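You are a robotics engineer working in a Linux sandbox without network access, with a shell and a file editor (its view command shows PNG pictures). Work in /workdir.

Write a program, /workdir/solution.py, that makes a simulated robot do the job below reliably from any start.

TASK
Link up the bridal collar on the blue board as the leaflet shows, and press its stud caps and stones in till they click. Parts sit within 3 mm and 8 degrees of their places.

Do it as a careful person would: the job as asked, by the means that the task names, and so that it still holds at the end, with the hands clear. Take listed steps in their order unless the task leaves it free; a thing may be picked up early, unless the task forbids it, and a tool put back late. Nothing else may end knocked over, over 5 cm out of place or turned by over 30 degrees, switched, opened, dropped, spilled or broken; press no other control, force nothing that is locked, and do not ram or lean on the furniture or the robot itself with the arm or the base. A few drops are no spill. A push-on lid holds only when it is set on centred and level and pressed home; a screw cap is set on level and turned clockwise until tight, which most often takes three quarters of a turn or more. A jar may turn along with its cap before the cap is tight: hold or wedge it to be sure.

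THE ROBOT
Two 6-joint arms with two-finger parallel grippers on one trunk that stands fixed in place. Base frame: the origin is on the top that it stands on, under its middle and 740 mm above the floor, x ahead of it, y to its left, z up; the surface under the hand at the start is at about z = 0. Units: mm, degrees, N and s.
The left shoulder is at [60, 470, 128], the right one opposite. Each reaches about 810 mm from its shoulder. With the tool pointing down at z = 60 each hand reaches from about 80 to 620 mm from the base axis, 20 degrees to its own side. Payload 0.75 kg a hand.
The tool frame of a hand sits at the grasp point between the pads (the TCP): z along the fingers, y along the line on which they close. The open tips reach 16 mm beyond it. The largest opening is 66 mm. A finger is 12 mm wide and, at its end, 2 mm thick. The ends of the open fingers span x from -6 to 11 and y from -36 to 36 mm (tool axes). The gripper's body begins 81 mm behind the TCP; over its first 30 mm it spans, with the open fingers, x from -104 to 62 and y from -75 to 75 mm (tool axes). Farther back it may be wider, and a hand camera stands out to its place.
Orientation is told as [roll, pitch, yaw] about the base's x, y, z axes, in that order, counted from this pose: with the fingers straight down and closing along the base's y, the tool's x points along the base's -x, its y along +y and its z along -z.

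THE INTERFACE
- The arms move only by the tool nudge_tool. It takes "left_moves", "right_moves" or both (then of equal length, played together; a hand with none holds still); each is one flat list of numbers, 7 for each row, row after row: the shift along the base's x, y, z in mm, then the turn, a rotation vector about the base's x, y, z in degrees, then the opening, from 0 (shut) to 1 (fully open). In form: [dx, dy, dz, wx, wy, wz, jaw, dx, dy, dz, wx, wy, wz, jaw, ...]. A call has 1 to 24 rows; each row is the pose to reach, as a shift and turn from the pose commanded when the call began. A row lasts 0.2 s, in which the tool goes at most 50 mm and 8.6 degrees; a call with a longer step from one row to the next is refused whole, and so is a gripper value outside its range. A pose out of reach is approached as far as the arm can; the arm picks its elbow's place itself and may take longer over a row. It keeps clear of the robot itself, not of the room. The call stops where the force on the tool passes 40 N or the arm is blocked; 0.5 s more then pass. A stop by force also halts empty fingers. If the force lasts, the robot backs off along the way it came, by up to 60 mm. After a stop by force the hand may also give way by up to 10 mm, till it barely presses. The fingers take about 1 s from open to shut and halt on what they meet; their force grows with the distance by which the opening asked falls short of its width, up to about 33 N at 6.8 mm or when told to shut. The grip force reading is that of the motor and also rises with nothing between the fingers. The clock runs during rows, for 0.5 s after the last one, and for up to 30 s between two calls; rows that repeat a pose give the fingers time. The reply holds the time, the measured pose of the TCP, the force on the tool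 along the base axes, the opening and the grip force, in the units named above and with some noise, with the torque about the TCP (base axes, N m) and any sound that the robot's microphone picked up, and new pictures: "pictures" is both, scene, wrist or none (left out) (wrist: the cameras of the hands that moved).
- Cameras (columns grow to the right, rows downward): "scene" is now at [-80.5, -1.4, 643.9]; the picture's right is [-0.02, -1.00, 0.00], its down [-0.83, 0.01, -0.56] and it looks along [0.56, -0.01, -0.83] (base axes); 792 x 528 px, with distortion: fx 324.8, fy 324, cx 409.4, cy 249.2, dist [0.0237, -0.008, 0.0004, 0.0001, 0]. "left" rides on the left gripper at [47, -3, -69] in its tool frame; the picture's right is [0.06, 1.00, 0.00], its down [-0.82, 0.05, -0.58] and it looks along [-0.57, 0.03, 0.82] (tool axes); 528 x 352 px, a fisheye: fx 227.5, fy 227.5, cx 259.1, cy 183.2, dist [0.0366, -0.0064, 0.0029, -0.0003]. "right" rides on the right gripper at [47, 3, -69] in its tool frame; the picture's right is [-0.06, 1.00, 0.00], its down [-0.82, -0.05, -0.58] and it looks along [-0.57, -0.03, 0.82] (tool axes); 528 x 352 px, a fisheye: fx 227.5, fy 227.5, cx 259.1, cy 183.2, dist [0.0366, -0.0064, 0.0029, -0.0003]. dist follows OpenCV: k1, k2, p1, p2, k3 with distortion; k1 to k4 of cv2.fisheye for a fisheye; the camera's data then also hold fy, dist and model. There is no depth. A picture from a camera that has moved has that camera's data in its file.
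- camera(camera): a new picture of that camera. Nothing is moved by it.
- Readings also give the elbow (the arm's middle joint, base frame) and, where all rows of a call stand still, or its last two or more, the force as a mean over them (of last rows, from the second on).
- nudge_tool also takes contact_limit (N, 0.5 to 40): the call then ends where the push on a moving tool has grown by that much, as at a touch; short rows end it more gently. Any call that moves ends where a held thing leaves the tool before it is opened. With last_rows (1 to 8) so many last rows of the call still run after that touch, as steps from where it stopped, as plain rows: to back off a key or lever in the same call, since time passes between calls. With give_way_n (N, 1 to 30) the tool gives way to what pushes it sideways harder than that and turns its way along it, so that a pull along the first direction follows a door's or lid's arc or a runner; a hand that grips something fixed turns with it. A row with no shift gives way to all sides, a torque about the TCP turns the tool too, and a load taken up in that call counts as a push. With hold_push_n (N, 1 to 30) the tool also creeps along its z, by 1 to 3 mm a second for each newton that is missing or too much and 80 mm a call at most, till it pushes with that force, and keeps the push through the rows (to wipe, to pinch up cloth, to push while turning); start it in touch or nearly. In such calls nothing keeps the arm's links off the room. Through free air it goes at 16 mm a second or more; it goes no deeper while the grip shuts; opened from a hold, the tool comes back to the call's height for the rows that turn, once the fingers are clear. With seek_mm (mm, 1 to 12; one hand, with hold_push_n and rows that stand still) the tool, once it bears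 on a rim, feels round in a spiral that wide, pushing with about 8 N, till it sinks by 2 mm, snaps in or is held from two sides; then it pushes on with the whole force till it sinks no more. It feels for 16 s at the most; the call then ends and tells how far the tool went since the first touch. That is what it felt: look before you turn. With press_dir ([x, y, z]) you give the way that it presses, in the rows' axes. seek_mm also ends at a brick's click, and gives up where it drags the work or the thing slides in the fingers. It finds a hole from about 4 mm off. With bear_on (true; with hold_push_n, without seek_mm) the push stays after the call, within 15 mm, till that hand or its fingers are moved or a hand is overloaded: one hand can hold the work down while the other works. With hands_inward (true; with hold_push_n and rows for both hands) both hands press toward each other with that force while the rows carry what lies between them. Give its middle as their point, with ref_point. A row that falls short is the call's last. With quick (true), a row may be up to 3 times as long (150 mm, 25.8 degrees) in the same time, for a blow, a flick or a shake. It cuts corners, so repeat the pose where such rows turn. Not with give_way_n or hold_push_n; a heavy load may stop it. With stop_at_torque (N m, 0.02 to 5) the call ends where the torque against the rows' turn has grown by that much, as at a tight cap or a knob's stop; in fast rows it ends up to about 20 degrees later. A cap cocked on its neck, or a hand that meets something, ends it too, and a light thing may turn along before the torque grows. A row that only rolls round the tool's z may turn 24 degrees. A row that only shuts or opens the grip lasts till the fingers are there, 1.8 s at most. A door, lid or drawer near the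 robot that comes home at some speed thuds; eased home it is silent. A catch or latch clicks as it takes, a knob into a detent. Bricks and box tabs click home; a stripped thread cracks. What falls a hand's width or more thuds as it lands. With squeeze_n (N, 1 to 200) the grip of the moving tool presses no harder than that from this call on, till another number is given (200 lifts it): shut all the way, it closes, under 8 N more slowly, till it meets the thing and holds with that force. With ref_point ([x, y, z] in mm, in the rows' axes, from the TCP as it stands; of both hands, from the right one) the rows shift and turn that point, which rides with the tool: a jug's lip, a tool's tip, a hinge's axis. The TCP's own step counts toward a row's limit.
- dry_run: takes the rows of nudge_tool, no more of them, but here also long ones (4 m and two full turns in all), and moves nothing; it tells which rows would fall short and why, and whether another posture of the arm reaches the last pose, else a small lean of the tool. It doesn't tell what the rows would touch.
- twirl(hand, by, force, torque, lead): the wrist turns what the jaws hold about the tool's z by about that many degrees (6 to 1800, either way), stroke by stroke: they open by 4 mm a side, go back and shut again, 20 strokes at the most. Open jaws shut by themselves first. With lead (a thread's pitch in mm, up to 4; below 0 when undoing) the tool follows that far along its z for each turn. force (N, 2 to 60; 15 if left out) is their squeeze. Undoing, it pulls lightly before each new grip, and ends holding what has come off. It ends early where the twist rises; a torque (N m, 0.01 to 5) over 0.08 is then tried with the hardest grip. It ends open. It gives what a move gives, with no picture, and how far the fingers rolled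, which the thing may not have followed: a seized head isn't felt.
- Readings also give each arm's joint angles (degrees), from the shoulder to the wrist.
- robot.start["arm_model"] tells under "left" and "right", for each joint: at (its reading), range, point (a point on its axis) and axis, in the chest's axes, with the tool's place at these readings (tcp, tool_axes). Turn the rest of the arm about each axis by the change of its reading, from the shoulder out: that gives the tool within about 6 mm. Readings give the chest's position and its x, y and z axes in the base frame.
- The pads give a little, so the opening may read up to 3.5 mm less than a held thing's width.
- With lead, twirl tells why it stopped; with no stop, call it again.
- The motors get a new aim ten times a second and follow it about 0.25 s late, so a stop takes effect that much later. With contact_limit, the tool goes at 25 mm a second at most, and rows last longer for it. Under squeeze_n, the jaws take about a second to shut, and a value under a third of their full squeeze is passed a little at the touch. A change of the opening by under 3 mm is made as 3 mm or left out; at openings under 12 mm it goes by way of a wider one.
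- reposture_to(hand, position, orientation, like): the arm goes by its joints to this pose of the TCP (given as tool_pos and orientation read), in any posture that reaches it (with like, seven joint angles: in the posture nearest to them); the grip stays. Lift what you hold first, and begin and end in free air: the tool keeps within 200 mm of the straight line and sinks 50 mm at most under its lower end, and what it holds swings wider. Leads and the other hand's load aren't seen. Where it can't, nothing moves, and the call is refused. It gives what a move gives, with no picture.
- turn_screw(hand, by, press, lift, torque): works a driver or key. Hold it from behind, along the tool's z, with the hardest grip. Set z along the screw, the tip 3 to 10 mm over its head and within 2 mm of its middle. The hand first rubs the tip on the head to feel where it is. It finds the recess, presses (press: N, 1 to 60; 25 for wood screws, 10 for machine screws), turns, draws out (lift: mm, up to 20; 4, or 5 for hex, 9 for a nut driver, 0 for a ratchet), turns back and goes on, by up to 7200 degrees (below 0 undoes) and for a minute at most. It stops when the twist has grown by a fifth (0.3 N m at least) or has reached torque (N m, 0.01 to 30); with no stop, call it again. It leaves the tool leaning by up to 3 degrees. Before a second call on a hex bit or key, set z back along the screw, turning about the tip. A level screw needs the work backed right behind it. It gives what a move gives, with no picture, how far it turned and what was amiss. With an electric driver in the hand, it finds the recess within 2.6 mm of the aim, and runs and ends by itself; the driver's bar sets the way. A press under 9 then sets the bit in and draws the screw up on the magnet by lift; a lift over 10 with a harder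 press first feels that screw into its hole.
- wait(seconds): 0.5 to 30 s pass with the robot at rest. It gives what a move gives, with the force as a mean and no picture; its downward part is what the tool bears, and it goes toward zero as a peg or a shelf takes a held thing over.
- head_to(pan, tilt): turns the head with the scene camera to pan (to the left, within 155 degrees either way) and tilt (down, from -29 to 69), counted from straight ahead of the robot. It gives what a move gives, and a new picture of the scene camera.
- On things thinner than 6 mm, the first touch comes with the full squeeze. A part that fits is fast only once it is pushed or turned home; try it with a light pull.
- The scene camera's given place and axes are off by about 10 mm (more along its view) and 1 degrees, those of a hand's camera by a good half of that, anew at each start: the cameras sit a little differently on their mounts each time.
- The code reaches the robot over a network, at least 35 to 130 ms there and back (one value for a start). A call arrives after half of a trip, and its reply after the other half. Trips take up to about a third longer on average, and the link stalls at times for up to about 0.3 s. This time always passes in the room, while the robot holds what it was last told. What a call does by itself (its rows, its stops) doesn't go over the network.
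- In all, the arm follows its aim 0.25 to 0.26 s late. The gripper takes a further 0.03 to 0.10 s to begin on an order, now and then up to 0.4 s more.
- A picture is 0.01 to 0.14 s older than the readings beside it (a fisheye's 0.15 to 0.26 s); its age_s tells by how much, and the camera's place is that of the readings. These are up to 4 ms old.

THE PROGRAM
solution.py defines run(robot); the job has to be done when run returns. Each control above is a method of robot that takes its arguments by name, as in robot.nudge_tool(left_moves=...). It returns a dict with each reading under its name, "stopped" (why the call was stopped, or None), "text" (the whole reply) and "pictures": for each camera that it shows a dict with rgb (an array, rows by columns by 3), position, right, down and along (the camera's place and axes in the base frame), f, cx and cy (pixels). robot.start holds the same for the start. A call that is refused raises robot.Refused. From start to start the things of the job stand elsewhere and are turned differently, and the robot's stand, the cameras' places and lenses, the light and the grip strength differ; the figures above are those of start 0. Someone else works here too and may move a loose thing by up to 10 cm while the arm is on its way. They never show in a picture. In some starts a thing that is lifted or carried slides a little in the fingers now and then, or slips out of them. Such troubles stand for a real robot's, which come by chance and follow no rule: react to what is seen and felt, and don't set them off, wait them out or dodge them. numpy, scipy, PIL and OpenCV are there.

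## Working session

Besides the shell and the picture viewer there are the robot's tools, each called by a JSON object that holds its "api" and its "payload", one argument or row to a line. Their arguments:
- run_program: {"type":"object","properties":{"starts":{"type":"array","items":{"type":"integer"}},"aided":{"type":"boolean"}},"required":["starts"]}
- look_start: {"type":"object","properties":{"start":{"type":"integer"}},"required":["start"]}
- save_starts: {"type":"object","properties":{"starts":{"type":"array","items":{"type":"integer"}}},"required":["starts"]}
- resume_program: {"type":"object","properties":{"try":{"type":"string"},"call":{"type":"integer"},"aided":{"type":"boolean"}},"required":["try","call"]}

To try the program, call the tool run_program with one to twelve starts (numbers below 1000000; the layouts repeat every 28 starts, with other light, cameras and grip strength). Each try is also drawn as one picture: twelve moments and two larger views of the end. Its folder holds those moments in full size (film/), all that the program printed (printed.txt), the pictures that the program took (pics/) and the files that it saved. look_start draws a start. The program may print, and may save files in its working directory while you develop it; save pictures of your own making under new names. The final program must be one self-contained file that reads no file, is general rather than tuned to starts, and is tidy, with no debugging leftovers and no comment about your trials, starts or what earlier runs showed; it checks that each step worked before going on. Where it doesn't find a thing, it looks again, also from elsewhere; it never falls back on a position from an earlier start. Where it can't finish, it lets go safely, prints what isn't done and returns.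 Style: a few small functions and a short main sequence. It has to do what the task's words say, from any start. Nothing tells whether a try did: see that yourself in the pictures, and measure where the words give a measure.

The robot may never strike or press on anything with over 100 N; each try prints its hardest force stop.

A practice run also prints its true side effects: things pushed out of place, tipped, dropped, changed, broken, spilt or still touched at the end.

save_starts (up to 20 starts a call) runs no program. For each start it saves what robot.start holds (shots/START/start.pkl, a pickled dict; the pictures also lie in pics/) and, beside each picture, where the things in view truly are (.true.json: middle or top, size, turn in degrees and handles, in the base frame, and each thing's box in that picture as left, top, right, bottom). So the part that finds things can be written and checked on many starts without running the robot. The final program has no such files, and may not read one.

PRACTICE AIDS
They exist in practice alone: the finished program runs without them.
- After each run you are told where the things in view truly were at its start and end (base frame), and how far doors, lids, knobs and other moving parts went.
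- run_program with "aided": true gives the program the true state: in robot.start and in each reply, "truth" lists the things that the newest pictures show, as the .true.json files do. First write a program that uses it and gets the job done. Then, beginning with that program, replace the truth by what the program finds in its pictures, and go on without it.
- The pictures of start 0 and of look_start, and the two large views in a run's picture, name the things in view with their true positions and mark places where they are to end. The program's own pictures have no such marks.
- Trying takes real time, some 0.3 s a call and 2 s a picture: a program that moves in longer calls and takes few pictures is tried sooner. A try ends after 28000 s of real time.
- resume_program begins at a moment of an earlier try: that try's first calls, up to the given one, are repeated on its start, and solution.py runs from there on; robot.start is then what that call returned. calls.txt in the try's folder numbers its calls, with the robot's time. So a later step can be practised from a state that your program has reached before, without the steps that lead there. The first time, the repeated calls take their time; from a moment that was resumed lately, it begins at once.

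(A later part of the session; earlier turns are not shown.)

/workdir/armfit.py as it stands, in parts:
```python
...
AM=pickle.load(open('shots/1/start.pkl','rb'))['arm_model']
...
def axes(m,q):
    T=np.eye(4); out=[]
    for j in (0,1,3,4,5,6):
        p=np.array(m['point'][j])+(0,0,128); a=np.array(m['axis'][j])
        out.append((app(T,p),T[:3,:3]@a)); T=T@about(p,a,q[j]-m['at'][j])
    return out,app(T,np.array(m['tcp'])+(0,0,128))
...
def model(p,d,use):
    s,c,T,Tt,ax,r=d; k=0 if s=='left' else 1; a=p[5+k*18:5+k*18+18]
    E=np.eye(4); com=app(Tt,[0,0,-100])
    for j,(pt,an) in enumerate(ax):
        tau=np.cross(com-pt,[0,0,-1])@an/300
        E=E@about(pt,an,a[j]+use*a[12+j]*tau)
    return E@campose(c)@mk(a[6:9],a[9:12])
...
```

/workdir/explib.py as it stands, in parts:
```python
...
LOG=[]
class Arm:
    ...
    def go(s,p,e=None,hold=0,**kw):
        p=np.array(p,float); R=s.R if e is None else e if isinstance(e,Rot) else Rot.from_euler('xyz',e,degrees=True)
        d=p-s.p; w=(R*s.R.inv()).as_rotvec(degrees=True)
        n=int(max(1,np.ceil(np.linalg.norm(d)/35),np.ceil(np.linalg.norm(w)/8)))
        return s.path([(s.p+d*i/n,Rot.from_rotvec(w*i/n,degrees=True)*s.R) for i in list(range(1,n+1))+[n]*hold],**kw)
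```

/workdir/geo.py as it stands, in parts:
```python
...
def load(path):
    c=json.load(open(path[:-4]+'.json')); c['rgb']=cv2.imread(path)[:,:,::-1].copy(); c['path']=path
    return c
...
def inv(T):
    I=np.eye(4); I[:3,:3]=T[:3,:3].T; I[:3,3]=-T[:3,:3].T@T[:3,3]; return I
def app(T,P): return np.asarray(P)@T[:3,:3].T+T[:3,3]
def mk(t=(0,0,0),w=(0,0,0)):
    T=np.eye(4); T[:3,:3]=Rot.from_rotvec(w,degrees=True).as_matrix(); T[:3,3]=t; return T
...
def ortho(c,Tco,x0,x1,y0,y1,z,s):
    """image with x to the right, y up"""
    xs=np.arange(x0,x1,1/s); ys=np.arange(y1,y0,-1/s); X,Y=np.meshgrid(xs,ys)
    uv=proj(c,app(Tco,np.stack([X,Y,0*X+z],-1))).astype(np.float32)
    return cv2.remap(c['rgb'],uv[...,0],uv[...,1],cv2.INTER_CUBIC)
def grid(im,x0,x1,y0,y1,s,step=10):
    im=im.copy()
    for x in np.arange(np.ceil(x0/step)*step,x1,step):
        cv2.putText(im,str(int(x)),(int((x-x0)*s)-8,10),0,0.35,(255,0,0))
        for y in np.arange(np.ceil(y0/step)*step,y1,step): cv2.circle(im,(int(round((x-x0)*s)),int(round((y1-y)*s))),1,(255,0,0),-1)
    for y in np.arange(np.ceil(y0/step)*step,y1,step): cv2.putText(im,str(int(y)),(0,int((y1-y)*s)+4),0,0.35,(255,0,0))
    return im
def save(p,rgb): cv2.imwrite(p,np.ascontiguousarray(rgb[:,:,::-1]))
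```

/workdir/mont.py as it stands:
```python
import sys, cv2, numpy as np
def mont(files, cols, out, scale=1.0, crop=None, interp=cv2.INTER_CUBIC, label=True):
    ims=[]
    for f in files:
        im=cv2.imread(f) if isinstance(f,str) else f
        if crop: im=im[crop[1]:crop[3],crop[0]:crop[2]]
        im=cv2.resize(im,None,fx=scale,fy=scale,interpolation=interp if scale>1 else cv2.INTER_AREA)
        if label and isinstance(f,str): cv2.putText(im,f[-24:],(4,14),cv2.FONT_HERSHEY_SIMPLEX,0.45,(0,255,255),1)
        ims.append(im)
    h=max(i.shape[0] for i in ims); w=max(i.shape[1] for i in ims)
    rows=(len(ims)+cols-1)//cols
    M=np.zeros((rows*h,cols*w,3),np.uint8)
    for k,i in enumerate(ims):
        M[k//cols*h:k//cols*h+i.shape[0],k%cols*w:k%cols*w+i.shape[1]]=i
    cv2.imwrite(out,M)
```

{"api": "run_program", "payload": {
  "starts": [1]
}}

```text
start 1: the program crashed; ended at 51 s after 28 calls; force stops 0; side effects: none; picture: runs/006_start1/film.png
truly, at the start (base frame, mm): long pendant plate middle [220.0, 197.0, 6.0], turned -148.0 degrees; left end plate middle [428.0, 313.0, 5.0], turned 163.0 degrees; right end plate middle [344.0, 181.0, 5.0], turned -86.0 degrees; link plate middle [116.0, 322.0, 4.0], turned 134.0 degrees; link plate middle [295.0, 315.0, 4.0], turned 77.0 degrees; stud cap middle [396.0, 43.0, 6.0], turned 116.0 degrees; stud cap middle [294.0, -386.0, 6.0], turned 29.0 degrees; stud cap middle [204.0, -455.0, 6.0], turned -76.0 degrees; stud cap middle [285.0, -262.0, 6.0], turned 41.0 degrees; red cabochon middle [190.0, -292.0, 8.0], turned 132.0 degrees; white cabochon middle [392.0, -131.0, 7.0], turned 101.0 degrees; white cabochon middle [392.0, -233.0, 7.0], turned 54.0 degrees; green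 cabochon middle [404.0, -300.0, 8.0], turned 71.0 degrees; green cabochon middle [256.0, -211.0, 8.0], turned 42.0 degrees; blue cabochon middle [263.0, -327.0, 8.0], turned -10.0 degrees; blue cabochon middle [331.0, -216.0, 8.0], turned 89.0 degrees
truly, at the end (base frame, mm): long pendant plate middle [220.0, 197.0, 6.0], turned -148.0 degrees; left end plate middle [428.0, 313.0, 5.0], turned 163.0 degrees; right end plate middle [344.0, 181.0, 5.0], turned -86.0 degrees; link plate middle [116.0, 322.0, 4.0], turned 134.0 degrees; link plate middle [295.0, 315.0, 4.0], turned 77.0 degrees; stud cap middle [396.0, 43.0, 6.0], turned 116.0 degrees; stud cap middle [294.0, -386.0, 6.0], turned 29.0 degrees; stud cap middle [204.0, -455.0, 6.0], turned -76.0 degrees; stud cap middle [285.0, -262.0, 6.0], turned 41.0 degrees; red cabochon middle [190.0, -292.0, 8.0], turned 132.0 degrees; white cabochon middle [392.0, -131.0, 7.0], turned 101.0 degrees; green cabochon middle [404.0, -300.0, 8.0], turned 71.0 degrees; green cabochon middle [256.0, -211.0, 8.0], turned 42.0 degrees; blue cabochon middle [263.0, -327.0, 8.0], turned -10.0 degrees; blue cabochon middle [331.0, -216.0, 8.0], turned 89.0 degrees; collar leaflet middle [537.0, -30.0, 133.0], turned -90.0 degrees
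Traceback (most recent call last):
  File "solution.py", line 38, in run
    L.go([230,30,130],[0,0,90],jaw=0.3,hold=5); robot.camera(camera='right')
    ~~~~^^^^^^^^^^^^^^^^^^^^^^^^^^^^^^^^^^^^^^
  File "solution.py", line 25, in go
    return s.path([(s.p+d*i/n,Rot.from_rotvec(w*i/n,degrees=True)*s.R) for i in list(range(1,n+1))+[n]*hold],**kw)
           ~~~~~~^^^^^^^^^^^^^^^^^^^^^^^^^^^^^^^^^^^^^^^^^^^^^^^^^^^^^^^^^^^^^^^^^^^^^^^^^^^^^^^^^^^^^^^^^^^^^^^^^
  File "solution.py", line 15, in path
    s.r=s.robot.nudge_tool(**{s.side+'_moves':[float(x) for x in rows]},**kw)
        ~~~~~~~~~~~~~~~~~~^^^^^^^^^^^^^^^^^^^^^^^^^^^^^^^^^^^^^^^^^^^^^^^^^^^
Refused: moves must be a list of 7 to 168 entries
```

```bash
cd /workdir; ls runs; ls runs/006*/pics | grep png | tr '\n' ' '
```

```text
002_start1
004_start1
005_start1
006_start1
000_left.png 000_right.png 000_scene.png 003_left.png 005_left.png 006_left.png 007_left.png 009_left.png 010_left.png 011_left.png 013_left.png 014_right.png 015_right.png 017_right.png 018_right.png 019_right.png 021_right.png 022_right.png 023_right.png 027_right.png 030_right.png 032_right.png 035_right.png 
```

```bash
cd /workdir; python3 -c "
from mont import *
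p='runs/006_start1/pics/'
mont([p+f'{i:03d}_left.png' for i in (3,6,9,10)]+[cv2.imread(p+f'{i:03d}_right.png')[::-1,::-1] for i in (27,30,32,35)],2,'v/a.png',1.4)
"
cp explib.py solution.py; cat >> solution.py <<'E'
def run(robot):
    L=Arm(robot,'left'); R=Arm(robot,'right')
    R.go([250,-60,100],[0,0,60])
    P=np.array([250,-60,100.])
    for ax in (np.array([.42,.9,0]),np.array([.9,-.42,0]),np.array([0,0,1.])):
        for k in list(range(0,16,2))+list(range(16,-16,-2))+list(range(-16,1,2)):
            R.go(P+ax*k,tag='lin')
    for ax in (np.array([.42,.9,0]),np.array([.9,-.42,0]),np.array([0,0,1.])):
        R1=Rot.from_euler('z',60,degrees=True)
        for k in list(range(0,6))+list(range(6,-6,-1))+list(range(-6,1)):
            R.go(P,Rot.from_rotvec(ax*k*.5,degrees=True)*R1,tag='rot')
    pickle.dump(LOG,open('log.pkl','wb'))
E
```

```text
(no output)
```

View /workdir/v/a.png

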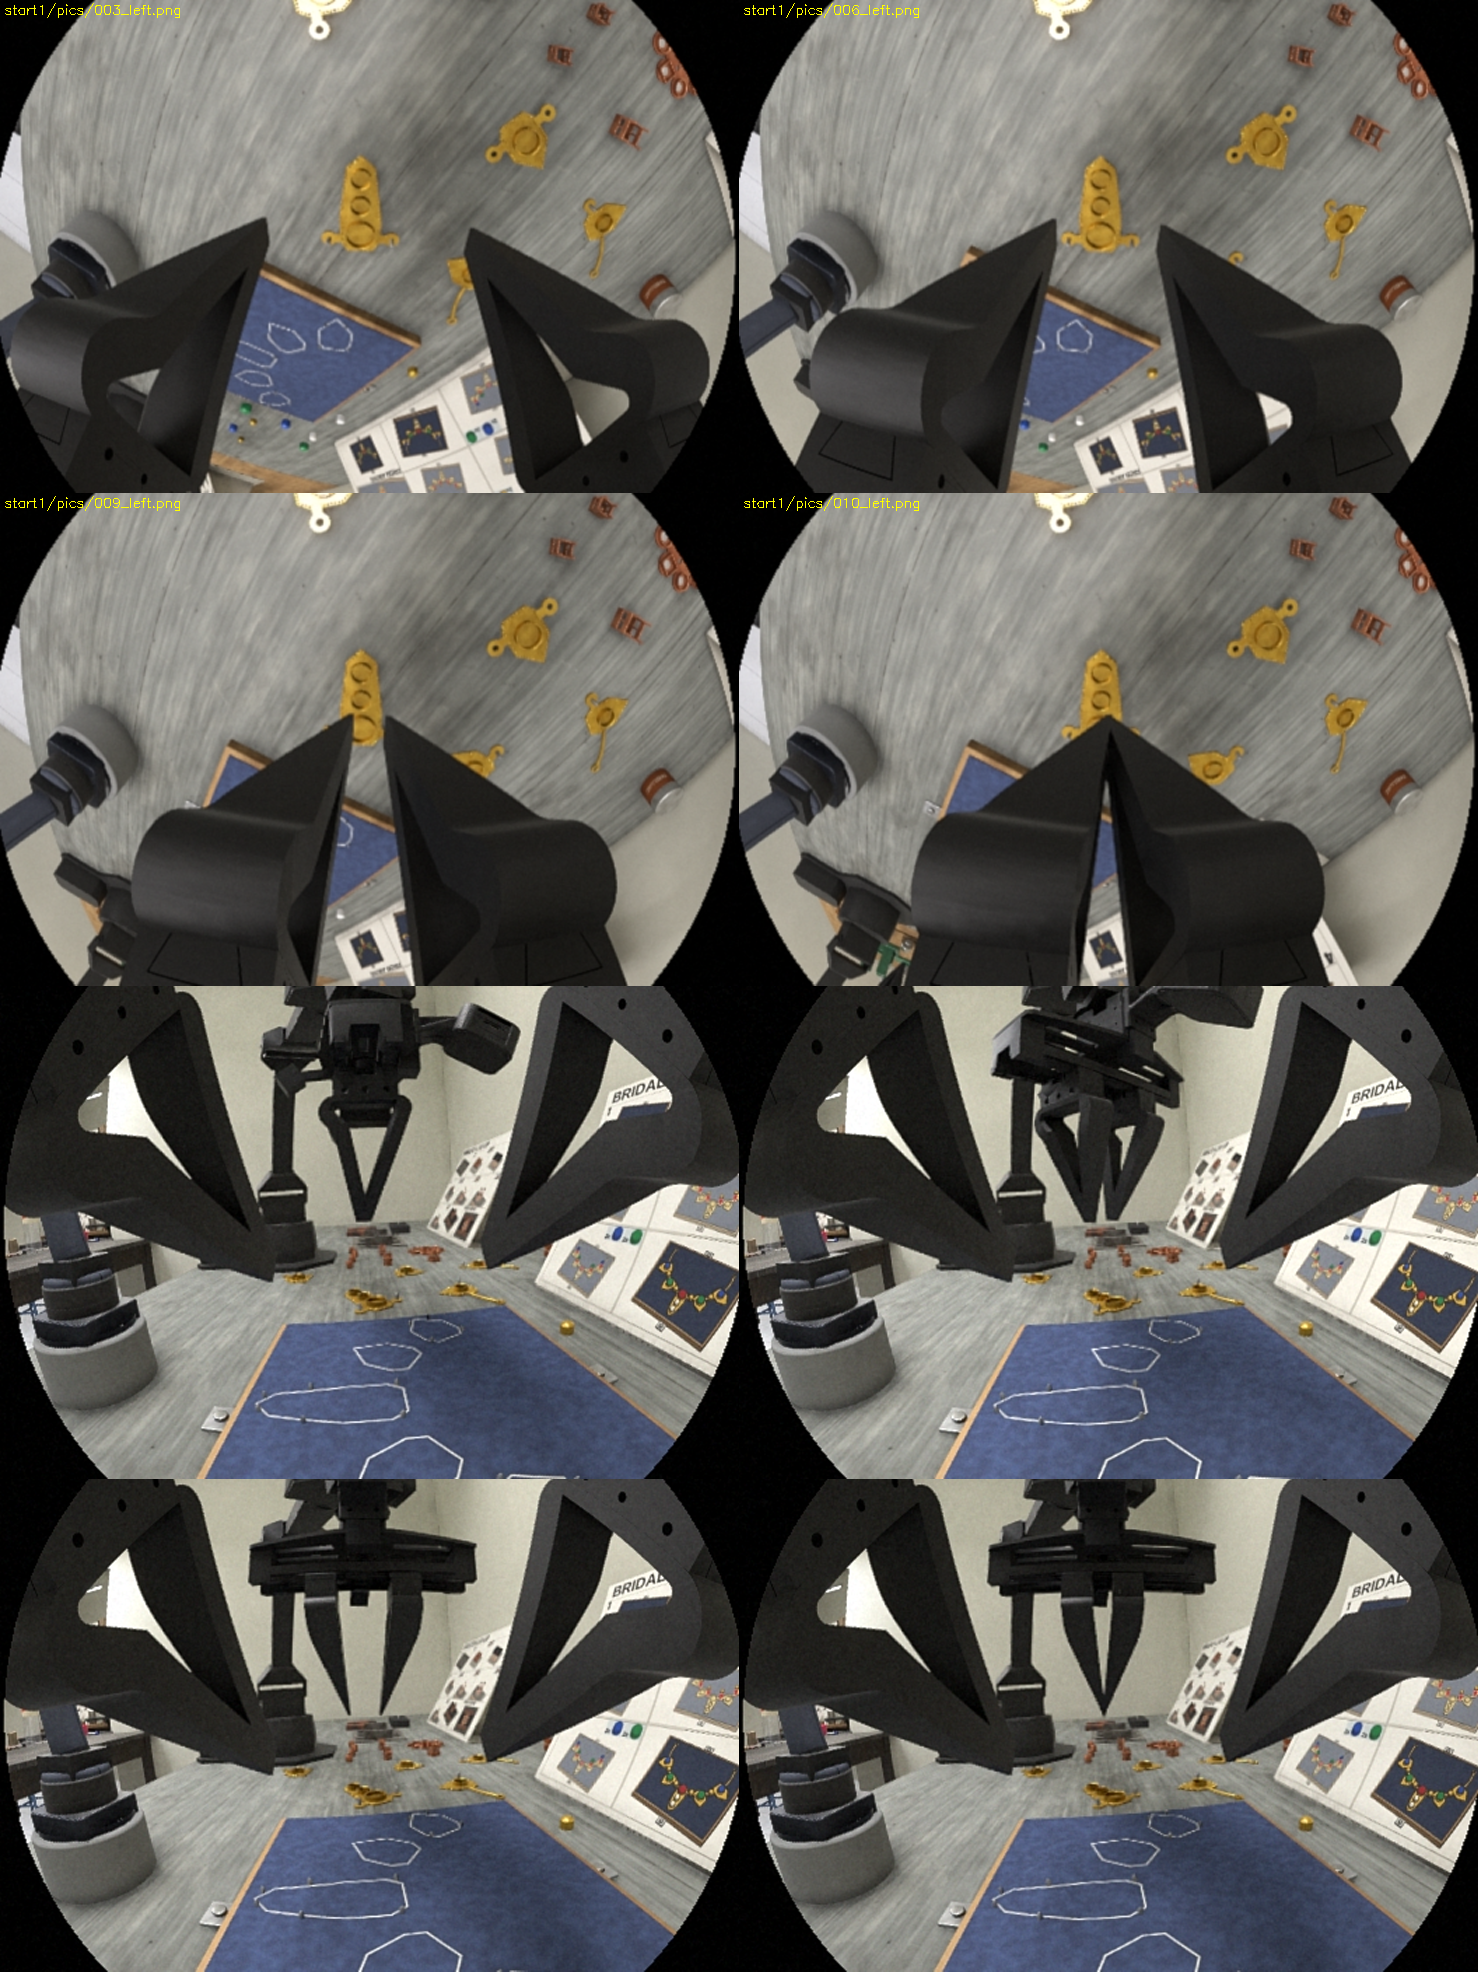

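{"api": "run_program", "payload": {
  "starts": [1],
  "aided": true
}}

```text
start 1: the program ran to its end; ended at 145 s after 175 calls; force stops 0; side effects: none; picture: runs/007_start1/film.png
truly, at the start (base frame, mm): long pendant plate middle [220.0, 197.0, 6.0], turned -148.0 degrees; left end plate middle [428.0, 313.0, 5.0], turned 163.0 degrees; right end plate middle [344.0, 181.0, 5.0], turned -86.0 degrees; link plate middle [116.0, 322.0, 4.0], turned 134.0 degrees; link plate middle [295.0, 315.0, 4.0], turned 77.0 degrees; stud cap middle [396.0, 43.0, 6.0], turned 116.0 degrees; stud cap middle [294.0, -386.0, 6.0], turned 29.0 degrees; stud cap middle [204.0, -455.0, 6.0], turned -76.0 degrees; stud cap middle [285.0, -262.0, 6.0], turned 41.0 degrees; red cabochon middle [190.0, -292.0, 8.0], turned 132.0 degrees; white cabochon middle [392.0, -131.0, 7.0], turned 101.0 degrees; white cabochon middle [392.0, -233.0, 7.0], turned 54.0 degrees; green cabochon middle [404.0, -300.0, 8.0], turned 71.0 degrees; green cabochon middle [256.0, -211.0, 8.0], turned 42.0 degrees; blue cabochon middle [263.0, -327.0, 8.0], turned -10.0 degrees; blue cabochon middle [331.0, -216.0, 8.0], turned 89.0 degrees
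truly, at the end (base frame, mm): long pendant plate middle [220.0, 197.0, 6.0], turned -148.0 degrees; left end plate middle [428.0, 313.0, 5.0], turned 163.0 degrees; right end plate middle [344.0, 181.0, 5.0], turned -86.0 degrees; link plate middle [116.0, 322.0, 4.0], turned 134.0 degrees; link plate middle [295.0, 315.0, 4.0], turned 77.0 degrees; stud cap middle [396.0, 43.0, 6.0], turned 116.0 degrees; stud cap middle [294.0, -386.0, 6.0], turned 29.0 degrees; stud cap middle [204.0, -455.0, 6.0], turned -76.0 degrees; stud cap middle [285.0, -262.0, 6.0], turned 41.0 degrees; red cabochon middle [190.0, -292.0, 8.0], turned 132.0 degrees; white cabochon middle [392.0, -131.0, 7.0], turned 101.0 degrees; white cabochon middle [392.0, -233.0, 7.0], turned 54.0 degrees; green cabochon middle [404.0, -300.0, 8.0], turned 71.0 degrees; green cabochon middle [256.0, -211.0, 8.0], turned 42.0 degrees; blue cabochon middle [263.0, -327.0, 8.0], turned -10.0 degrees; blue cabochon middle [331.0, -216.0, 8.0], turned 89.0 degrees
```

```bash
cd /workdir; cat >> geo.py <<'E'
R0=np.diag([-1.,1,-1])
def tool(r,s):
    T=np.eye(4); T[:3,:3]=Rot.from_euler('xyz',r[s+'_orientation'],degrees=True).as_matrix()@R0; T[:3,3]=r[s+'_tool_pos']; return T
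def about(p,a,deg):
    T=mk(w=np.array(a)/np.linalg.norm(a)*deg); T[:3,3]=p-T[:3,:3]@p; return T
JI=[0,1,3,4,5,6]
def fk(m,q):
    T=np.eye(4); P=[];A=[]
    for j,qq in zip(JI,q):
        p=np.array(m['point'][j])+(0,0,128); a=np.array(m['axis'][j])
        P.append(app(T,p)); A.append(T[:3,:3]@a); T=T@about(p,a,qq-m['at'][j])
    E=np.eye(4); E[:3,:3]=Rot.from_matrix(np.array(m['tool_axes']).T).as_matrix(); E[:3,3]=np.array(m['tcp'])+(0,0,128)
    T=T@E; P=np.array(P);A=np.array(A)
    return T,np.r_[np.cross(A,T[:3,3]-P).T*np.pi/180,A.T]
def err(A,B): return np.r_[A[:3,3]-B[:3,3],Rot.from_matrix(A[:3,:3]@B[:3,:3].T).as_rotvec(degrees=True)]
def ik(m,T,q):
    q=np.array(q,float)
    for i in range(8):
        F,J=fk(m,q); q+=np.linalg.solve(J,err(T,F))
    return q
np.set_printoptions(precision=2,suppress=True,linewidth=200)
E
python3 -c "
from geo import *
LOG=pickle.load(open('runs/007_start1/log.pkl','rb'))
m=pickle.load(open('shots/1/start.pkl','rb'))['arm_model']['right']
for k,(s,tag,p,R,r) in enumerate(LOG):
    if k>100 and k%2 or (k<=100 and k%33 in(2,3,4,5,6,7,19,20,21,22,23)): continue
    T=np.eye(4);T[:3,:3]=R@R0;T[:3,3]=p
    q=np.array(r['right_joint angles'])[JI]; qc=ik(m,T,q)
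    print(k,p,np.array(r['right_tool_pos']),qc-q,r['right_contact_force'])
"
```

```text
0 [250. -60. 100.] [248.9 -66.2 101.2] [ 0.33  0.92 -1.14 -0.3  -0.14 -0.21] [-3.9, -6.4, -0.4]
1 [250. -60. 100.] [249.5 -64.9 100.4] [ 0.33  0.62 -0.84 -0.3  -0.14 -0.11] [-3.3, -6.3, -0.9]
8 [255.88 -47.4  100.  ] [254.9 -51.   98.9] [ 0.22  0.76 -1.43 -0.3   0.71 -0.12] [-2.8, -7.5, -1.5]
9 [256.72 -45.6  100.  ] [255.2 -49.6  98.5] [ 0.12  0.74 -1.44 -0.3   0.75 -0.12] [-3.7, -7.6, -1.0]
10 [255.88 -47.4  100.  ] [254.9 -49.4  98.6] [ 0.12  0.36 -0.83 -0.3   0.51 -0.12] [-0.4, -1.7, 0.8]
11 [255.04 -49.2  100.  ] [254.9 -49.9  97.7] [ 0.13 -0.02 -0.31 -0.3   0.28 -0.12] [1.1, 3.2, 1.1]
12 [254.2 -51.  100. ] [253.2 -53.4  93.8] [ 0.13 -0.4  -0.51 -0.3   0.05 -0.12] [2.7, 6.0, 1.6]
13 [253.36 -52.8  100.  ] [252.2 -54.8  91.6] [ 0.13 -0.78 -0.4  -0.3   0.03 -0.11] [2.7, 6.5, 0.9]
14 [252.52 -54.6  100.  ] [251.3 -57.2  88.4] [ 0.13 -1.16 -0.41 -0.3   0.01 -0.11] [3.6, 7.7, -0.1]
15 [251.68 -56.4  100.  ] [250.5 -58.4  86.6] [ 0.13 -1.53 -0.31 -0.3  -0.01 -0.11] [3.7, 8.6, -0.8]
16 [250.84 -58.2  100.  ] [249.3 -61.3  86.1] [ 0.13 -1.5  -0.42 -0.3  -0.03 -0.11] [3.8, 8.6, -0.9]
17 [250. -60. 100.] [248.8 -62.8  85.6] [ 0.13 -1.58 -0.44 -0.3   0.06 -0.11] [3.2, 8.4, -1.1]
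18 [249.16 -61.8  100.  ] [248.  -64.2  85.5] [ 0.13 -1.65 -0.36 -0.3   0.04 -0.11] [3.4, 8.8, 0.1]
24 [244.12 -72.6  100.  ] [243.3 -74.8  86.6] [ 0.13 -1.64 -0.26 -0.3  -0.06 -0.11] [3.8, 8.1, 0.2]
25 [243.28 -74.4  100.  ] [242.4 -76.2  86.2] [ 0.13 -1.7  -0.2  -0.3  -0.06 -0.11] [3.5, 8.0, -0.6]
26 [244.12 -72.6  100.  ] [242.3 -76.4  86.2] [ 0.13 -1.24 -0.86 -0.3   0.24 -0.11] [0.5, 2.0, -3.2]
27 [244.96 -70.8  100.  ] [242.4 -76.3  86.5] [ 0.13 -0.87 -1.31 -0.3   0.43 -0.11] [-0.3, -0.2, -2.9]
28 [245.8 -69.  100. ] [243.4 -73.3  89.5] [ 0.13 -0.51 -1.27 -0.3   0.63 -0.11] [-0.4, -2.6, -2.8]
29 [246.64 -67.2  100.  ] [244.1 -71.7  92.2] [ 0.13 -0.15 -1.34 -0.3   0.63 -0.11] [-1.0, -3.3, -2.8]
30 [247.48 -65.4  100.  ] [245.6 -68.8  95.8] [ 0.13  0.22 -1.21 -0.3   0.63 -0.11] [-3.0, -4.7, -1.1]
31 [248.32 -63.6  100.  ] [246.3 -67.9  97.3] [ 0.13  0.59 -1.48 -0.3   0.64 -0.11] [-2.4, -5.8, -1.7]
32 [249.16 -61.8  100.  ] [247.2 -65.6  99.8] [ 0.13  0.85 -1.26 -0.3   0.54 -0.11] [-3.6, -6.8, -1.4]
33 [250. -60. 100.] [248.1 -63.8  99. ] [ 0.13  0.72 -1.44 -0.3   0.66 -0.11] [-3.8, -6.9, -1.8]
34 [250. -60. 100.] [248.1 -63.6  99. ] [ 0.13  0.72 -1.34 -0.3   0.66 -0.11] [-2.8, -6.5, -0.7]
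41 [262.6  -65.88 100.  ] [258.7 -67.5  99.2] [-0.23  0.56 -0.99 -0.3   0.47 -0.27] [-2.4, -3.3, 0.2]
42 [264.4  -66.72 100.  ] [260.4 -68.3  99.2] [-0.28  0.57 -1.01 -0.3   0.48 -0.33] [-3.0, -5.5, 0.4]
43 [262.6  -65.88 100.  ] [260.6 -68.4  99.3] [ 0.07  0.56 -0.99 -0.3   0.47  0.03] [-1.9, -3.7, -0.7]
44 [260.8  -65.04 100.  ] [259.9 -67.9  99.3] [ 0.22  0.55 -0.97 -0.3   0.47  0.08] [-1.6, -3.4, -1.2]
45 [259.  -64.2 100. ] [258.9 -67.5  99.3] [ 0.37  0.54 -0.96 -0.3   0.36  0.23] [-1.9, -4.4, 0.0]
46 [257.2  -63.36 100.  ] [257.  -66.5  99.3] [ 0.32  0.53 -0.85 -0.3   0.36  0.28] [-0.4, -2.6, 0.8]
47 [255.4  -62.52 100.  ] [255.3 -65.6  99.2] [ 0.27  0.43 -0.84 -0.3   0.36  0.23] [-0.8, -2.4, -0.2]
48 [253.6  -61.68 100.  ] [253.6 -64.7  99.3] [ 0.33  0.43 -0.84 -0.3   0.36  0.28] [-1.4, -4.4, -0.6]
49 [251.8  -60.84 100.  ] [251.6 -63.8  99.3] [ 0.28  0.42 -0.84 -0.3   0.36  0.24] [-1.7, -4.6, -1.3]
50 [250. -60. 100.] [249.7 -62.7  99.2] [ 0.23  0.42 -0.84 -0.3   0.36  0.19] [-2.0, -6.2, -0.7]
51 [248.2  -59.16 100.  ] [247.6 -61.9  99.4] [ 0.18  0.43 -0.84 -0.3   0.36  0.14] [-0.9, -3.0, -0.3]
57 [237.4  -54.12 100.  ] [236.6 -57.2  99. ] [ 0.19  0.47 -0.91 -0.3   0.38  0.15] [-1.2, -2.6, -0.5]
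58 [235.6  -53.28 100.  ] [235.2 -56.6  98.9] [ 0.24  0.48 -0.93 -0.3   0.39  0.2 ] [-0.7, -2.6, 0.2]
59 [237.4  -54.12 100.  ] [235.  -56.5  98.8] [-0.01  0.37 -0.91 -0.3   0.38 -0.15] [-1.0, -1.2, 1.0]
60 [239.2  -54.96 100.  ] [236.  -56.9  98.7] [-0.16  0.36 -0.89 -0.3   0.38 -0.2 ] [-0.3, 1.2, 1.7]
61 [241.  -55.8 100. ] [237.8 -57.7  98.6] [-0.11  0.35 -0.88 -0.3   0.37 -0.15] [-1.0, 0.3, 2.3]
62 [242.8  -56.64 100.  ] [239.9 -58.7  98.4] [-0.06  0.34 -0.86 -0.3   0.37 -0.11] [-0.4, 0.0, 1.0]
63 [244.6  -57.48 100.  ] [242.  -59.4  98.5] [-0.02  0.33 -0.85 -0.3   0.36 -0.16] [-0.7, -0.3, 0.2]
64 [246.4  -58.32 100.  ] [243.4 -60.1  98.5] [-0.07  0.33 -0.85 -0.3   0.36 -0.21] [-2.5, -3.0, -1.1]
65 [248.2  -59.16 100.  ] [245.2 -60.9  98.5] [-0.12  0.33 -0.84 -0.3   0.36 -0.16] [-0.8, -2.9, -0.6]
66 [250. -60. 100.] [246.8 -61.5  98.6] [-0.17  0.32 -0.84 -0.3   0.36 -0.21] [-3.2, -3.7, 0.6]
67 [250. -60. 100.] [246.9 -61.5  98.7] [-0.17  0.32 -0.74 -0.3   0.26 -0.21] [-1.9, -3.5, -0.6]
74 [250. -60. 114.] [247.6 -63.1 104.5] [ 0.03 -0.41 -1.17 -0.3   0.62 -0.11] [-1.1, -2.5, -2.6]
75 [250. -60. 116.] [247.4 -63.2 105.8] [ 0.03 -0.5  -1.21 -0.3   0.56 -0.11] [-1.9, -3.5, -2.4]
76 [250. -60. 114.] [247.7 -62.8 106.6] [ 0.03 -0.41 -0.87 -0.3   0.22 -0.11] [-1.8, -4.0, -1.5]
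77 [250. -60. 112.] [247.9 -62.3 106.7] [ 0.03 -0.31 -0.53 -0.3  -0.02 -0.11] [-0.2, 1.2, -0.4]
78 [250. -60. 110.] [248.1 -61.7 106.4] [ 0.03 -0.21 -0.39 -0.3  -0.16 -0.11] [1.1, 2.9, 1.1]
79 [250. -60. 108.] [248.7 -60.8 106.1] [ 0.03 -0.11 -0.15 -0.3  -0.1  -0.01] [1.7, 3.6, 1.2]
80 [250. -60. 106.] [249.  -60.8 105.3] [ 0.03 -0.   -0.12 -0.3  -0.14 -0.01] [1.0, 3.1, 2.6]
81 [250. -60. 104.] [248.9 -60.4 104. ] [ 0.03  0.1  -0.09 -0.3  -0.07 -0.01] [2.7, 3.6, 2.2]
82 [250. -60. 102.] [248.7 -60.7 102.2] [ 0.03  0.21 -0.26 -0.3  -0.01 -0.01] [0.6, 2.8, 2.0]
83 [250. -60. 100.] [248.8 -60.8 100.5] [ 0.03  0.32 -0.34 -0.3   0.06 -0.11] [0.5, 2.0, 2.0]
84 [250. -60.  98.] [248.7 -61.1  99.5] [ 0.03  0.44 -0.32 -0.3   0.02 -0.01] [1.1, 1.3, 2.2]
90 [250. -60.  86.] [248.6 -61.5  90. ] [ 0.03  0.86 -0.45 -0.3   0.03 -0.01] [0.6, 1.1, 2.9]
91 [250. -60.  84.] [248.8 -61.   87.8] [ 0.03  0.78 -0.44 -0.3   0.   -0.01] [-0.4, 0.4, 2.6]
92 [250. -60.  86.] [248.8 -61.1  87.5] [ 0.03  0.56 -0.65 -0.3   0.43 -0.01] [-0.2, 1.5, 2.1]
93 [250. -60.  88.] [248.4 -61.7  87.3] [ 0.03  0.43 -0.85 -0.3   0.56 -0.01] [-1.2, -2.2, -0.5]
94 [250. -60.  90.] [248.  -62.9  87.4] [ 0.03  0.31 -1.06 -0.4   0.49 -0.01] [-1.8, -4.5, -1.2]
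95 [250. -60.  92.] [247.8 -63.3  87.8] [ 0.03  0.19 -1.17 -0.4   0.52 -0.01] [-2.6, -5.2, -1.6]
96 [250. -60.  94.] [247.6 -63.6  88.6] [ 0.03  0.07 -1.18 -0.4   0.56 -0.01] [-2.2, -5.2, -1.2]
97 [250. -60.  96.] [247.5 -63.9  89.5] [ 0.03 -0.05 -1.2  -0.4   0.49 -0.01] [-2.3, -3.8, -2.4]
98 [250. -60.  98.] [247.5 -64.   89.7] [ 0.03 -0.16 -1.42 -0.4   0.72 -0.01] [-1.8, -2.5, -1.9]
99 [250. -60. 100.] [247.2 -64.5  90.5] [ 0.03 -0.28 -1.44 -0.4   0.66 -0.01] [-1.3, -2.2, -2.6]
100 [250. -60. 100.] [247.3 -64.3  90.7] [ 0.03 -0.28 -1.44 -0.4   0.66 -0.01] [-0.8, -2.7, -2.6]
102 [250. -60. 100.] [247.1 -63.   92.4] [-0.01 -0.27 -1.13 -0.46  0.56  0.05] [-2.3, -3.0, -2.6]
104 [250. -60. 100.] [247.  -62.8  93.6] [-0.05 -0.26 -0.93 -0.33  0.27  0.02] [-0.3, 0.7, -0.1]
106 [250. -60. 100.] [247.9 -63.1  93.8] [-0.09 -0.24 -0.93 -0.09  0.3  -0.02] [-1.3, -0.6, -0.1]
108 [250. -60. 100.] [249.2 -63.3  93.9] [ 0.25 -0.26 -0.93 -0.43  0.27  0.32] [-1.2, -2.1, -0.9]
110 [250. -60. 100.] [249.7 -63.6  93.9] [ 0.39 -0.17 -0.83 -0.56  0.36  0.35] [-0.2, -1.5, -0.7]
112 [250. -60. 100.] [248.6 -63.5  94.2] [ 0.33 -0.18 -0.84 -0.8   0.16  0.49] [-0.3, -2.9, -1.2]
114 [250. -60. 100.] [248.8 -63.4  94.3] [ 0.47 -0.17 -0.74 -0.93  0.17  0.52] [-0.3, -0.9, -0.4]
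116 [250. -60. 100.] [248.7 -63.   94.5] [ 0.41 -0.16 -0.74 -0.77  0.19  0.66] [0.0, -1.6, -0.3]
118 [250. -60. 100.] [248.7 -62.7  94.8] [ 0.24 -0.13 -0.75 -0.5   0.23  0.19] [0.4, 1.1, 0.2]
120 [250. -60. 100.] [247.8 -62.5  94.8] [-0.09 -0.16 -0.74 -0.27  0.19 -0.04] [-1.9, -1.8, -1.7]
122 [250. -60. 100.] [248.  -62.7  94.8] [-0.13 -0.17 -0.74  0.07  0.17 -0.18] [1.0, 3.7, 1.5]
124 [250. -60. 100.] [248.  -61.5  94.7] [-0.07 -0.18 -0.74 -0.4   0.46  0.19] [1.1, 3.8, 0.2]
126 [250. -60. 100.] [248.3 -61.7  94.6] [ 0.03 -0.5  -0.33 -0.5  -0.13  0.39] [1.7, 4.7, 0.8]
128 [250. -60. 100.] [248.3 -61.8  90.4] [ 0.03 -1.14 -0.12 -0.5  -0.29  0.39] [2.7, 7.0, 1.0]
130 [250. -60. 100.] [247.9 -62.2  86.2] [ 0.03 -1.67 -0.22 -0.5  -0.26  0.49] [3.4, 8.4, -0.8]
132 [250. -60. 100.] [247.7 -62.7  86.3] [ 0.13 -1.17 -1.02 -0.5   0.64  0.49] [1.3, 3.3, -2.3]
134 [250. -60. 100.] [247.2 -63.7  90.3] [ 0.13 -0.44 -1.22 -0.5   0.51  0.59] [-1.9, -3.4, -3.4]
136 [250. -60. 100.] [247.1 -63.8  94.5] [ 0.13  0.2  -1.33 -0.6   0.57  0.49] [-2.3, -4.8, -3.0]
138 [250. -60. 100.] [248.  -62.7  99.7] [ 0.13  0.85 -1.35 -0.5   0.94  0.49] [-2.5, -4.7, -0.5]
140 [250. -60. 100.] [247.8 -63.1  99.2] [ 0.13  0.7  -1.27 -0.49  0.5   0.49] [-3.9, -7.6, -1.3]
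142 [250. -60. 100.] [248.  -62.9 100.3] [ 0.13  0.76 -1.2  -0.49  0.66  0.48] [-4.0, -6.5, -1.3]
144 [250. -60. 100.] [248.  -63.  100.2] [ 0.13  0.36 -0.6  -0.49 -0.24  0.48] [-1.1, -3.1, 0.7]
146 [250. -60. 100.] [248.2 -62.5  95.1] [ 0.13 -0.3  -0.47 -0.49 -0.    0.59] [2.1, 5.3, 2.0]
148 [250. -60. 100.] [248.3 -62.   90.5] [ 0.13 -0.95 -0.45 -0.5   0.04  0.29] [1.8, 6.3, 0.0]
150 [250. -60. 100.] [248.3 -62.3  89.5] [ 0.13 -1.18 -0.24 -0.5  -0.34  0.29] [1.8, 6.4, 0.4]
152 [250. -60. 100.] [247.5 -62.7  86.9] [ 0.13 -1.18 -0.84 -0.6   0.46  0.19] [1.4, 3.5, -2.0]
154 [250. -60. 100.] [247.6 -62.7  87.3] [ 0.13 -1.08 -0.84 -0.6   0.36  0.19] [1.5, 3.4, -2.6]
156 [250. -60. 100.] [248.  -62.8  87.6] [ 0.13 -1.08 -0.84 -0.6   0.36  0.19] [0.7, 3.1, -2.5]
158 [250. -60. 100.] [248.  -62.8  88. ] [ 0.13 -1.08 -0.74 -0.6   0.36  0.79] [-0.1, 2.0, -1.5]
160 [250. -60. 100.] [248.1 -62.8  88.5] [ 0.13 -0.98 -0.74 -0.6   0.36  0.49] [0.6, 1.8, -1.5]
162 [250. -60. 100.] [248.2 -62.7  88.8] [ 0.23 -0.98 -0.74 -0.6   0.36  0.59] [1.9, 4.8, -0.4]
164 [250. -60. 100.] [248.2 -62.8  88.6] [ 0.23 -0.88 -0.74 -0.6   0.36  0.59] [2.5, 5.7, -0.6]
166 [250. -60. 100.] [248.2 -62.8  88.8] [ 0.23 -0.88 -0.84 -0.6   0.36  0.69] [3.2, 7.5, 0.4]
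168 [250. -60. 100.] [248.1 -62.9  88.9] [ 0.23 -0.88 -0.84 -0.59  0.36  0.39] [1.6, 3.7, -1.3]
170 [250. -60. 100.] [248.1 -62.9  89.1] [ 0.23 -0.78 -0.84 -0.6   0.46 -0.11] [1.6, 3.6, -0.2]
172 [250. -60. 100.] [248.  -62.9  89.4] [ 0.23 -0.78 -0.84 -0.6   0.46 -0.01] [2.0, 3.7, -0.5]
174 [250. -60. 100.] [248.  -62.9  89.3] [ 0.23 -0.78 -0.94 -0.6   0.56  0.19] [3.1, 6.6, -0.2]
```

```bash
cd /workdir; python3 -c "
from geo import *
LOG=pickle.load(open('runs/007_start1/log.pkl','rb'))
m=pickle.load(open('shots/1/start.pkl','rb'))['arm_model']['right']
O=[];TT=[];E=[]
for k,(s,tag,p,R,r) in enumerate(LOG):
    T=np.eye(4);T[:3,:3]=R@R0;T[:3,3]=p
    q=np.array(r['right_joint angles'])[JI]; qc=ik(m,T,q); F,J=fk(m,q)
    w=np.r_[np.array(r['right_contact_force'])/1000*180/np.pi,r['right_wrist_torque']]
    O.append(qc-q); TT.append(J.T@w); E.append(err(tool(r,'right'),F))
O=np.array(O);TT=np.array(TT);E=np.array(E)
for j in range(6):
    a=np.polyfit(O[:,j],TT[:,j],1); print(j,a.round(3),(TT[:,j]-np.polyval(a,O[:,j])).std().round(3),TT[:,j].min().round(2),TT[:,j].max().round(2))
print(E.mean(0),E.std(0))
print(np.array([l[4]['right_tool_pos'] for l in LOG[152:]]).T)
print(np.array([l[4]['right_orientation'] for l in LOG[152:]]).T)
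print(np.array([l[4]['right_joint angles'] for l in LOG[152:]]).T)
print(fk(m,[0]*6)); print(m)
import itertools
for i in range(0,28,5):
    a=pickle.load(open(f'shots/{i}/start.pkl','rb'))['arm_model']
    for s in a: print(fk(a[s],[0,0,90,0,90,0])[0][:3].ravel())
"
```

```text
0 [-0.71  0.14] 0.2 -0.52 0.59
1 [-0.04  0.17] 0.619 -1.16 1.54
2 [-3.72 -2.94] 0.916 -2.71 2.81
3 [-0.03  0.01] 0.096 -0.27 0.26
4 [ 1.86 -0.56] 0.762 -1.79 1.67
5 [-0.02  0.  ] 0.022 -0.05 0.06
[-0.03 -0.01 -0.07  0.    0.01 -0.01] [0.27 0.21 0.29 0.05 0.04 0.05]
[[247.5 247.6 247.6 247.9 248.  248.  248.  248.1 248.1 248.1 248.2 248.2 248.2 248.2 248.2 248.1 248.1 248.1 248.1 248.  248.  248.  248. ]
 [-62.7 -62.7 -62.7 -62.7 -62.8 -62.8 -62.8 -62.8 -62.8 -62.7 -62.7 -62.7 -62.8 -62.8 -62.8 -62.9 -62.9 -62.9 -62.9 -62.9 -62.9 -62.9 -62.9]
 [ 86.9  87.1  87.3  87.5  87.6  87.8  88.   88.3  88.5  88.7  88.8  88.6  88.6  88.7  88.8  88.8  88.9  89.   89.1  89.3  89.4  89.5  89.3]]
[[ 0.5  0.5  0.5  0.5  0.5  0.5  0.5  0.5  0.5  0.5  0.5  0.5  0.4  0.4  0.4  0.4  0.4  0.4  0.4  0.4  0.4  0.5  0.5]
 [ 1.6  1.6  1.5  1.5  1.5  1.5  1.5  1.5  1.4  1.4  1.4  1.4  1.4  1.4  1.4  1.4  1.4  1.3  1.3  1.3  1.3  1.3  1.2]
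 [60.9 61.3 61.8 62.4 62.8 62.7 62.4 62.  61.2 60.9 60.2 60.  59.2 58.9 58.4 57.9 57.  57.3 57.5 58.3 58.6 59.5 59.8]]
[[65.  65.  65.  65.  65.  65.  65.  65.  65.  64.9 64.9 64.9 64.9 64.9 64.9 64.9 64.9 64.9 64.9 64.9 64.9 65.  64.9]
 [22.5 22.5 22.4 22.4 22.4 22.4 22.4 22.3 22.3 22.3 22.3 22.3 22.2 22.2 22.2 22.2 22.2 22.1 22.1 22.1 22.1 22.1 22.1]
 [ 0.   0.   0.   0.   0.   0.   0.   0.   0.   0.   0.   0.   0.   0.   0.   0.   0.   0.   0.   0.   0.   0.   0. ]
 [86.2 86.2 86.2 86.2 86.2 86.2 86.1 86.1 86.1 86.1 86.1 86.1 86.1 86.2 86.2 86.2 86.2 86.2 86.2 86.2 86.2 86.3 86.3]
 [ 0.6  0.6  0.6  0.6  0.6  0.6  0.6  0.6  0.6  0.6  0.6  0.6  0.6  0.6  0.6  0.6  0.6  0.6  0.6  0.6  0.6  0.6  0.6]
 [72.9 73.  73.  73.  73.  73.  73.  73.  73.  73.  73.  73.  73.  73.  73.  73.  73.  73.  72.9 72.9 72.9 72.9 72.8]
 [ 3.9  3.5  2.9  2.3  1.9  2.1  2.3  2.7  3.6  3.8  4.5  4.7  5.5  5.8  6.4  6.8  7.7  7.4  7.2  6.4  6.1  5.2  4.9]]
(array([[   1.  ,   -0.  ,   -0.  ,  119.45],
       [   0.  ,    1.  ,   -0.  , -469.97],
       [   0.  ,    0.  ,    1.  ,  927.68],
       [   0.  ,    0.  ,    0.  ,    1.  ]]), array([[-0.  , 13.96,  8.72, -0.  ,  3.49, -0.  ],
       [ 1.04,  0.  ,  0.  , -0.  ,  0.  , -0.  ],
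       [ 0.  , -1.04,  0.  ,  0.  ,  0.  , -0.  ],
       [ 0.  , -0.  , -0.  , -0.  , -0.  ,  0.  ],
       [ 0.  ,  1.  ,  1.  ,  0.  ,  1.  , -0.  ],
       [ 1.  ,  0.  , -0.  ,  1.  ,  0.  ,  1.  ]]))
{'at': [31.48, -6.02, 0.0, 83.2, -0.04, 103.25, 31.41], 'range': [[-175.0, 175.0], [-104.0, 70.0], [0.0, 0.0], [2.0, 178.0], [-175.0, 175.0], [-105.0, 126.0], [-175.0, 175.0]], 'point': [[60.0, -470.0, -48.0], [60.0, -470.0, 0.0], [60.0, -470.0, 0.0], [83.7, -455.5, 304.6], [250.0, -353.7, 349.0], [333.1, -302.7, 371.2], [332.5, -303.2, 266.5]], 'axis': [[0.0, 0.0, 1.0], [-0.5222, 0.8528, 0.0], [0.0, 0.0, 0.0], [-0.5222, 0.8528, 0.0], [0.8315, 0.5092, 0.2219], [-0.5221, 0.8529, -0.0006], [-0.0061, -0.0045, -1.0]], 'slides': [False, False, False, False, False, False, False], 'tcp': [332.0, -303.6, 171.5], 'tool_axes': [[-1.0, -0.0004, 0.0053], [-0.0004, 1.0, -0.0045], [-0.0053, -0.0045, -1.0]]}
[ -1.    -0.     0.   419.57  -0.     1.     0.   469.98  -0.     0.    -1.   228.29]
[  -1.      0.      0.    419.61    0.      1.     -0.   -469.98   -0.     -0.     -1.    228.28]
[ -1.    -0.     0.   419.6   -0.     1.    -0.   470.    -0.    -0.    -1.   228.25]
[  -1.      0.      0.    419.56    0.      1.      0.   -470.04   -0.      0.     -1.    228.28]
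[ -1.    -0.     0.   419.57  -0.     1.     0.   470.02  -0.     0.    -1.   228.19]
[  -1.      0.      0.    419.65    0.      1.     -0.   -469.97   -0.     -0.     -1.    228.29]
[ -1.    -0.     0.   419.6   -0.     1.     0.   469.98  -0.     0.    -1.   228.39]
[  -1.      0.      0.    419.65    0.      1.      0.   -469.94   -0.      0.     -1.    228.33]
[ -1.    -0.     0.   419.58  -0.     1.    -0.   470.03  -0.    -0.    -1.   228.25]
[  -1.      0.      0.    419.61    0.      1.     -0.   -470.05   -0.     -0.     -1.    228.28]
[ -1.    -0.     0.   419.64  -0.     1.     0.   470.02  -0.     0.    -1.   228.36]
[  -1.      0.      0.    419.58    0.      1.     -0.   -470.05   -0.     -0.     -1.    228.28]
```

```bash
cd /workdir; cat >> armfit.py <<'E'
out={}
for f in sorted(glob.glob('runs/005_start1/pics/*.png')):
    if 'scene' in f or '000_' in f: continue
    c=load(f); s='left' if 'left' in f else 'right'
    rr=[l[3] for l in LOG if l[0]==s and l[3].get('pictures') and np.allclose(l[3]['pictures'][s]['position'],c['position'],atol=0.06)]
    if not rr: continue
    ax,tcp=axes(AM[s],rr[0][s+'_joint angles'])
    out[f]=model(r.x,(s,c,None,tool(rr[0],s),ax,rr[0]),1)
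pickle.dump(out,open('cams005.pkl','wb'))
E
python3 armfit.py >/dev/null; python3 -c "
from geo import *
W=pickle.load(open('cams005.pkl','rb'))
p='runs/005_start1/pics/'
ims=[]
for n,cen,yaw,ext in ((7,(220,197),-148,(-40,40,-50,50)),(45,(295,315),77,(-40,40,-35,35)),(82,(344,181),-86,(-55,55,-35,35))):
    f=p+f'{n:03d}_left.png'; c=load(f)
    ims.append(grid(ortho(c,inv(W[f])@mk((*cen,0),(0,0,yaw)),*ext,2,9),*ext,9,5))
a=np.zeros((1260,1720,3),np.uint8)
a[:900,:720]=ims[0][:900,:720]; a[:630,730:730+720]=ims[1][:630,:720]; a[630:,730:]=ims[2][:630,:990]
save('v/a.png',a)
"
```

```text
(no output)
```

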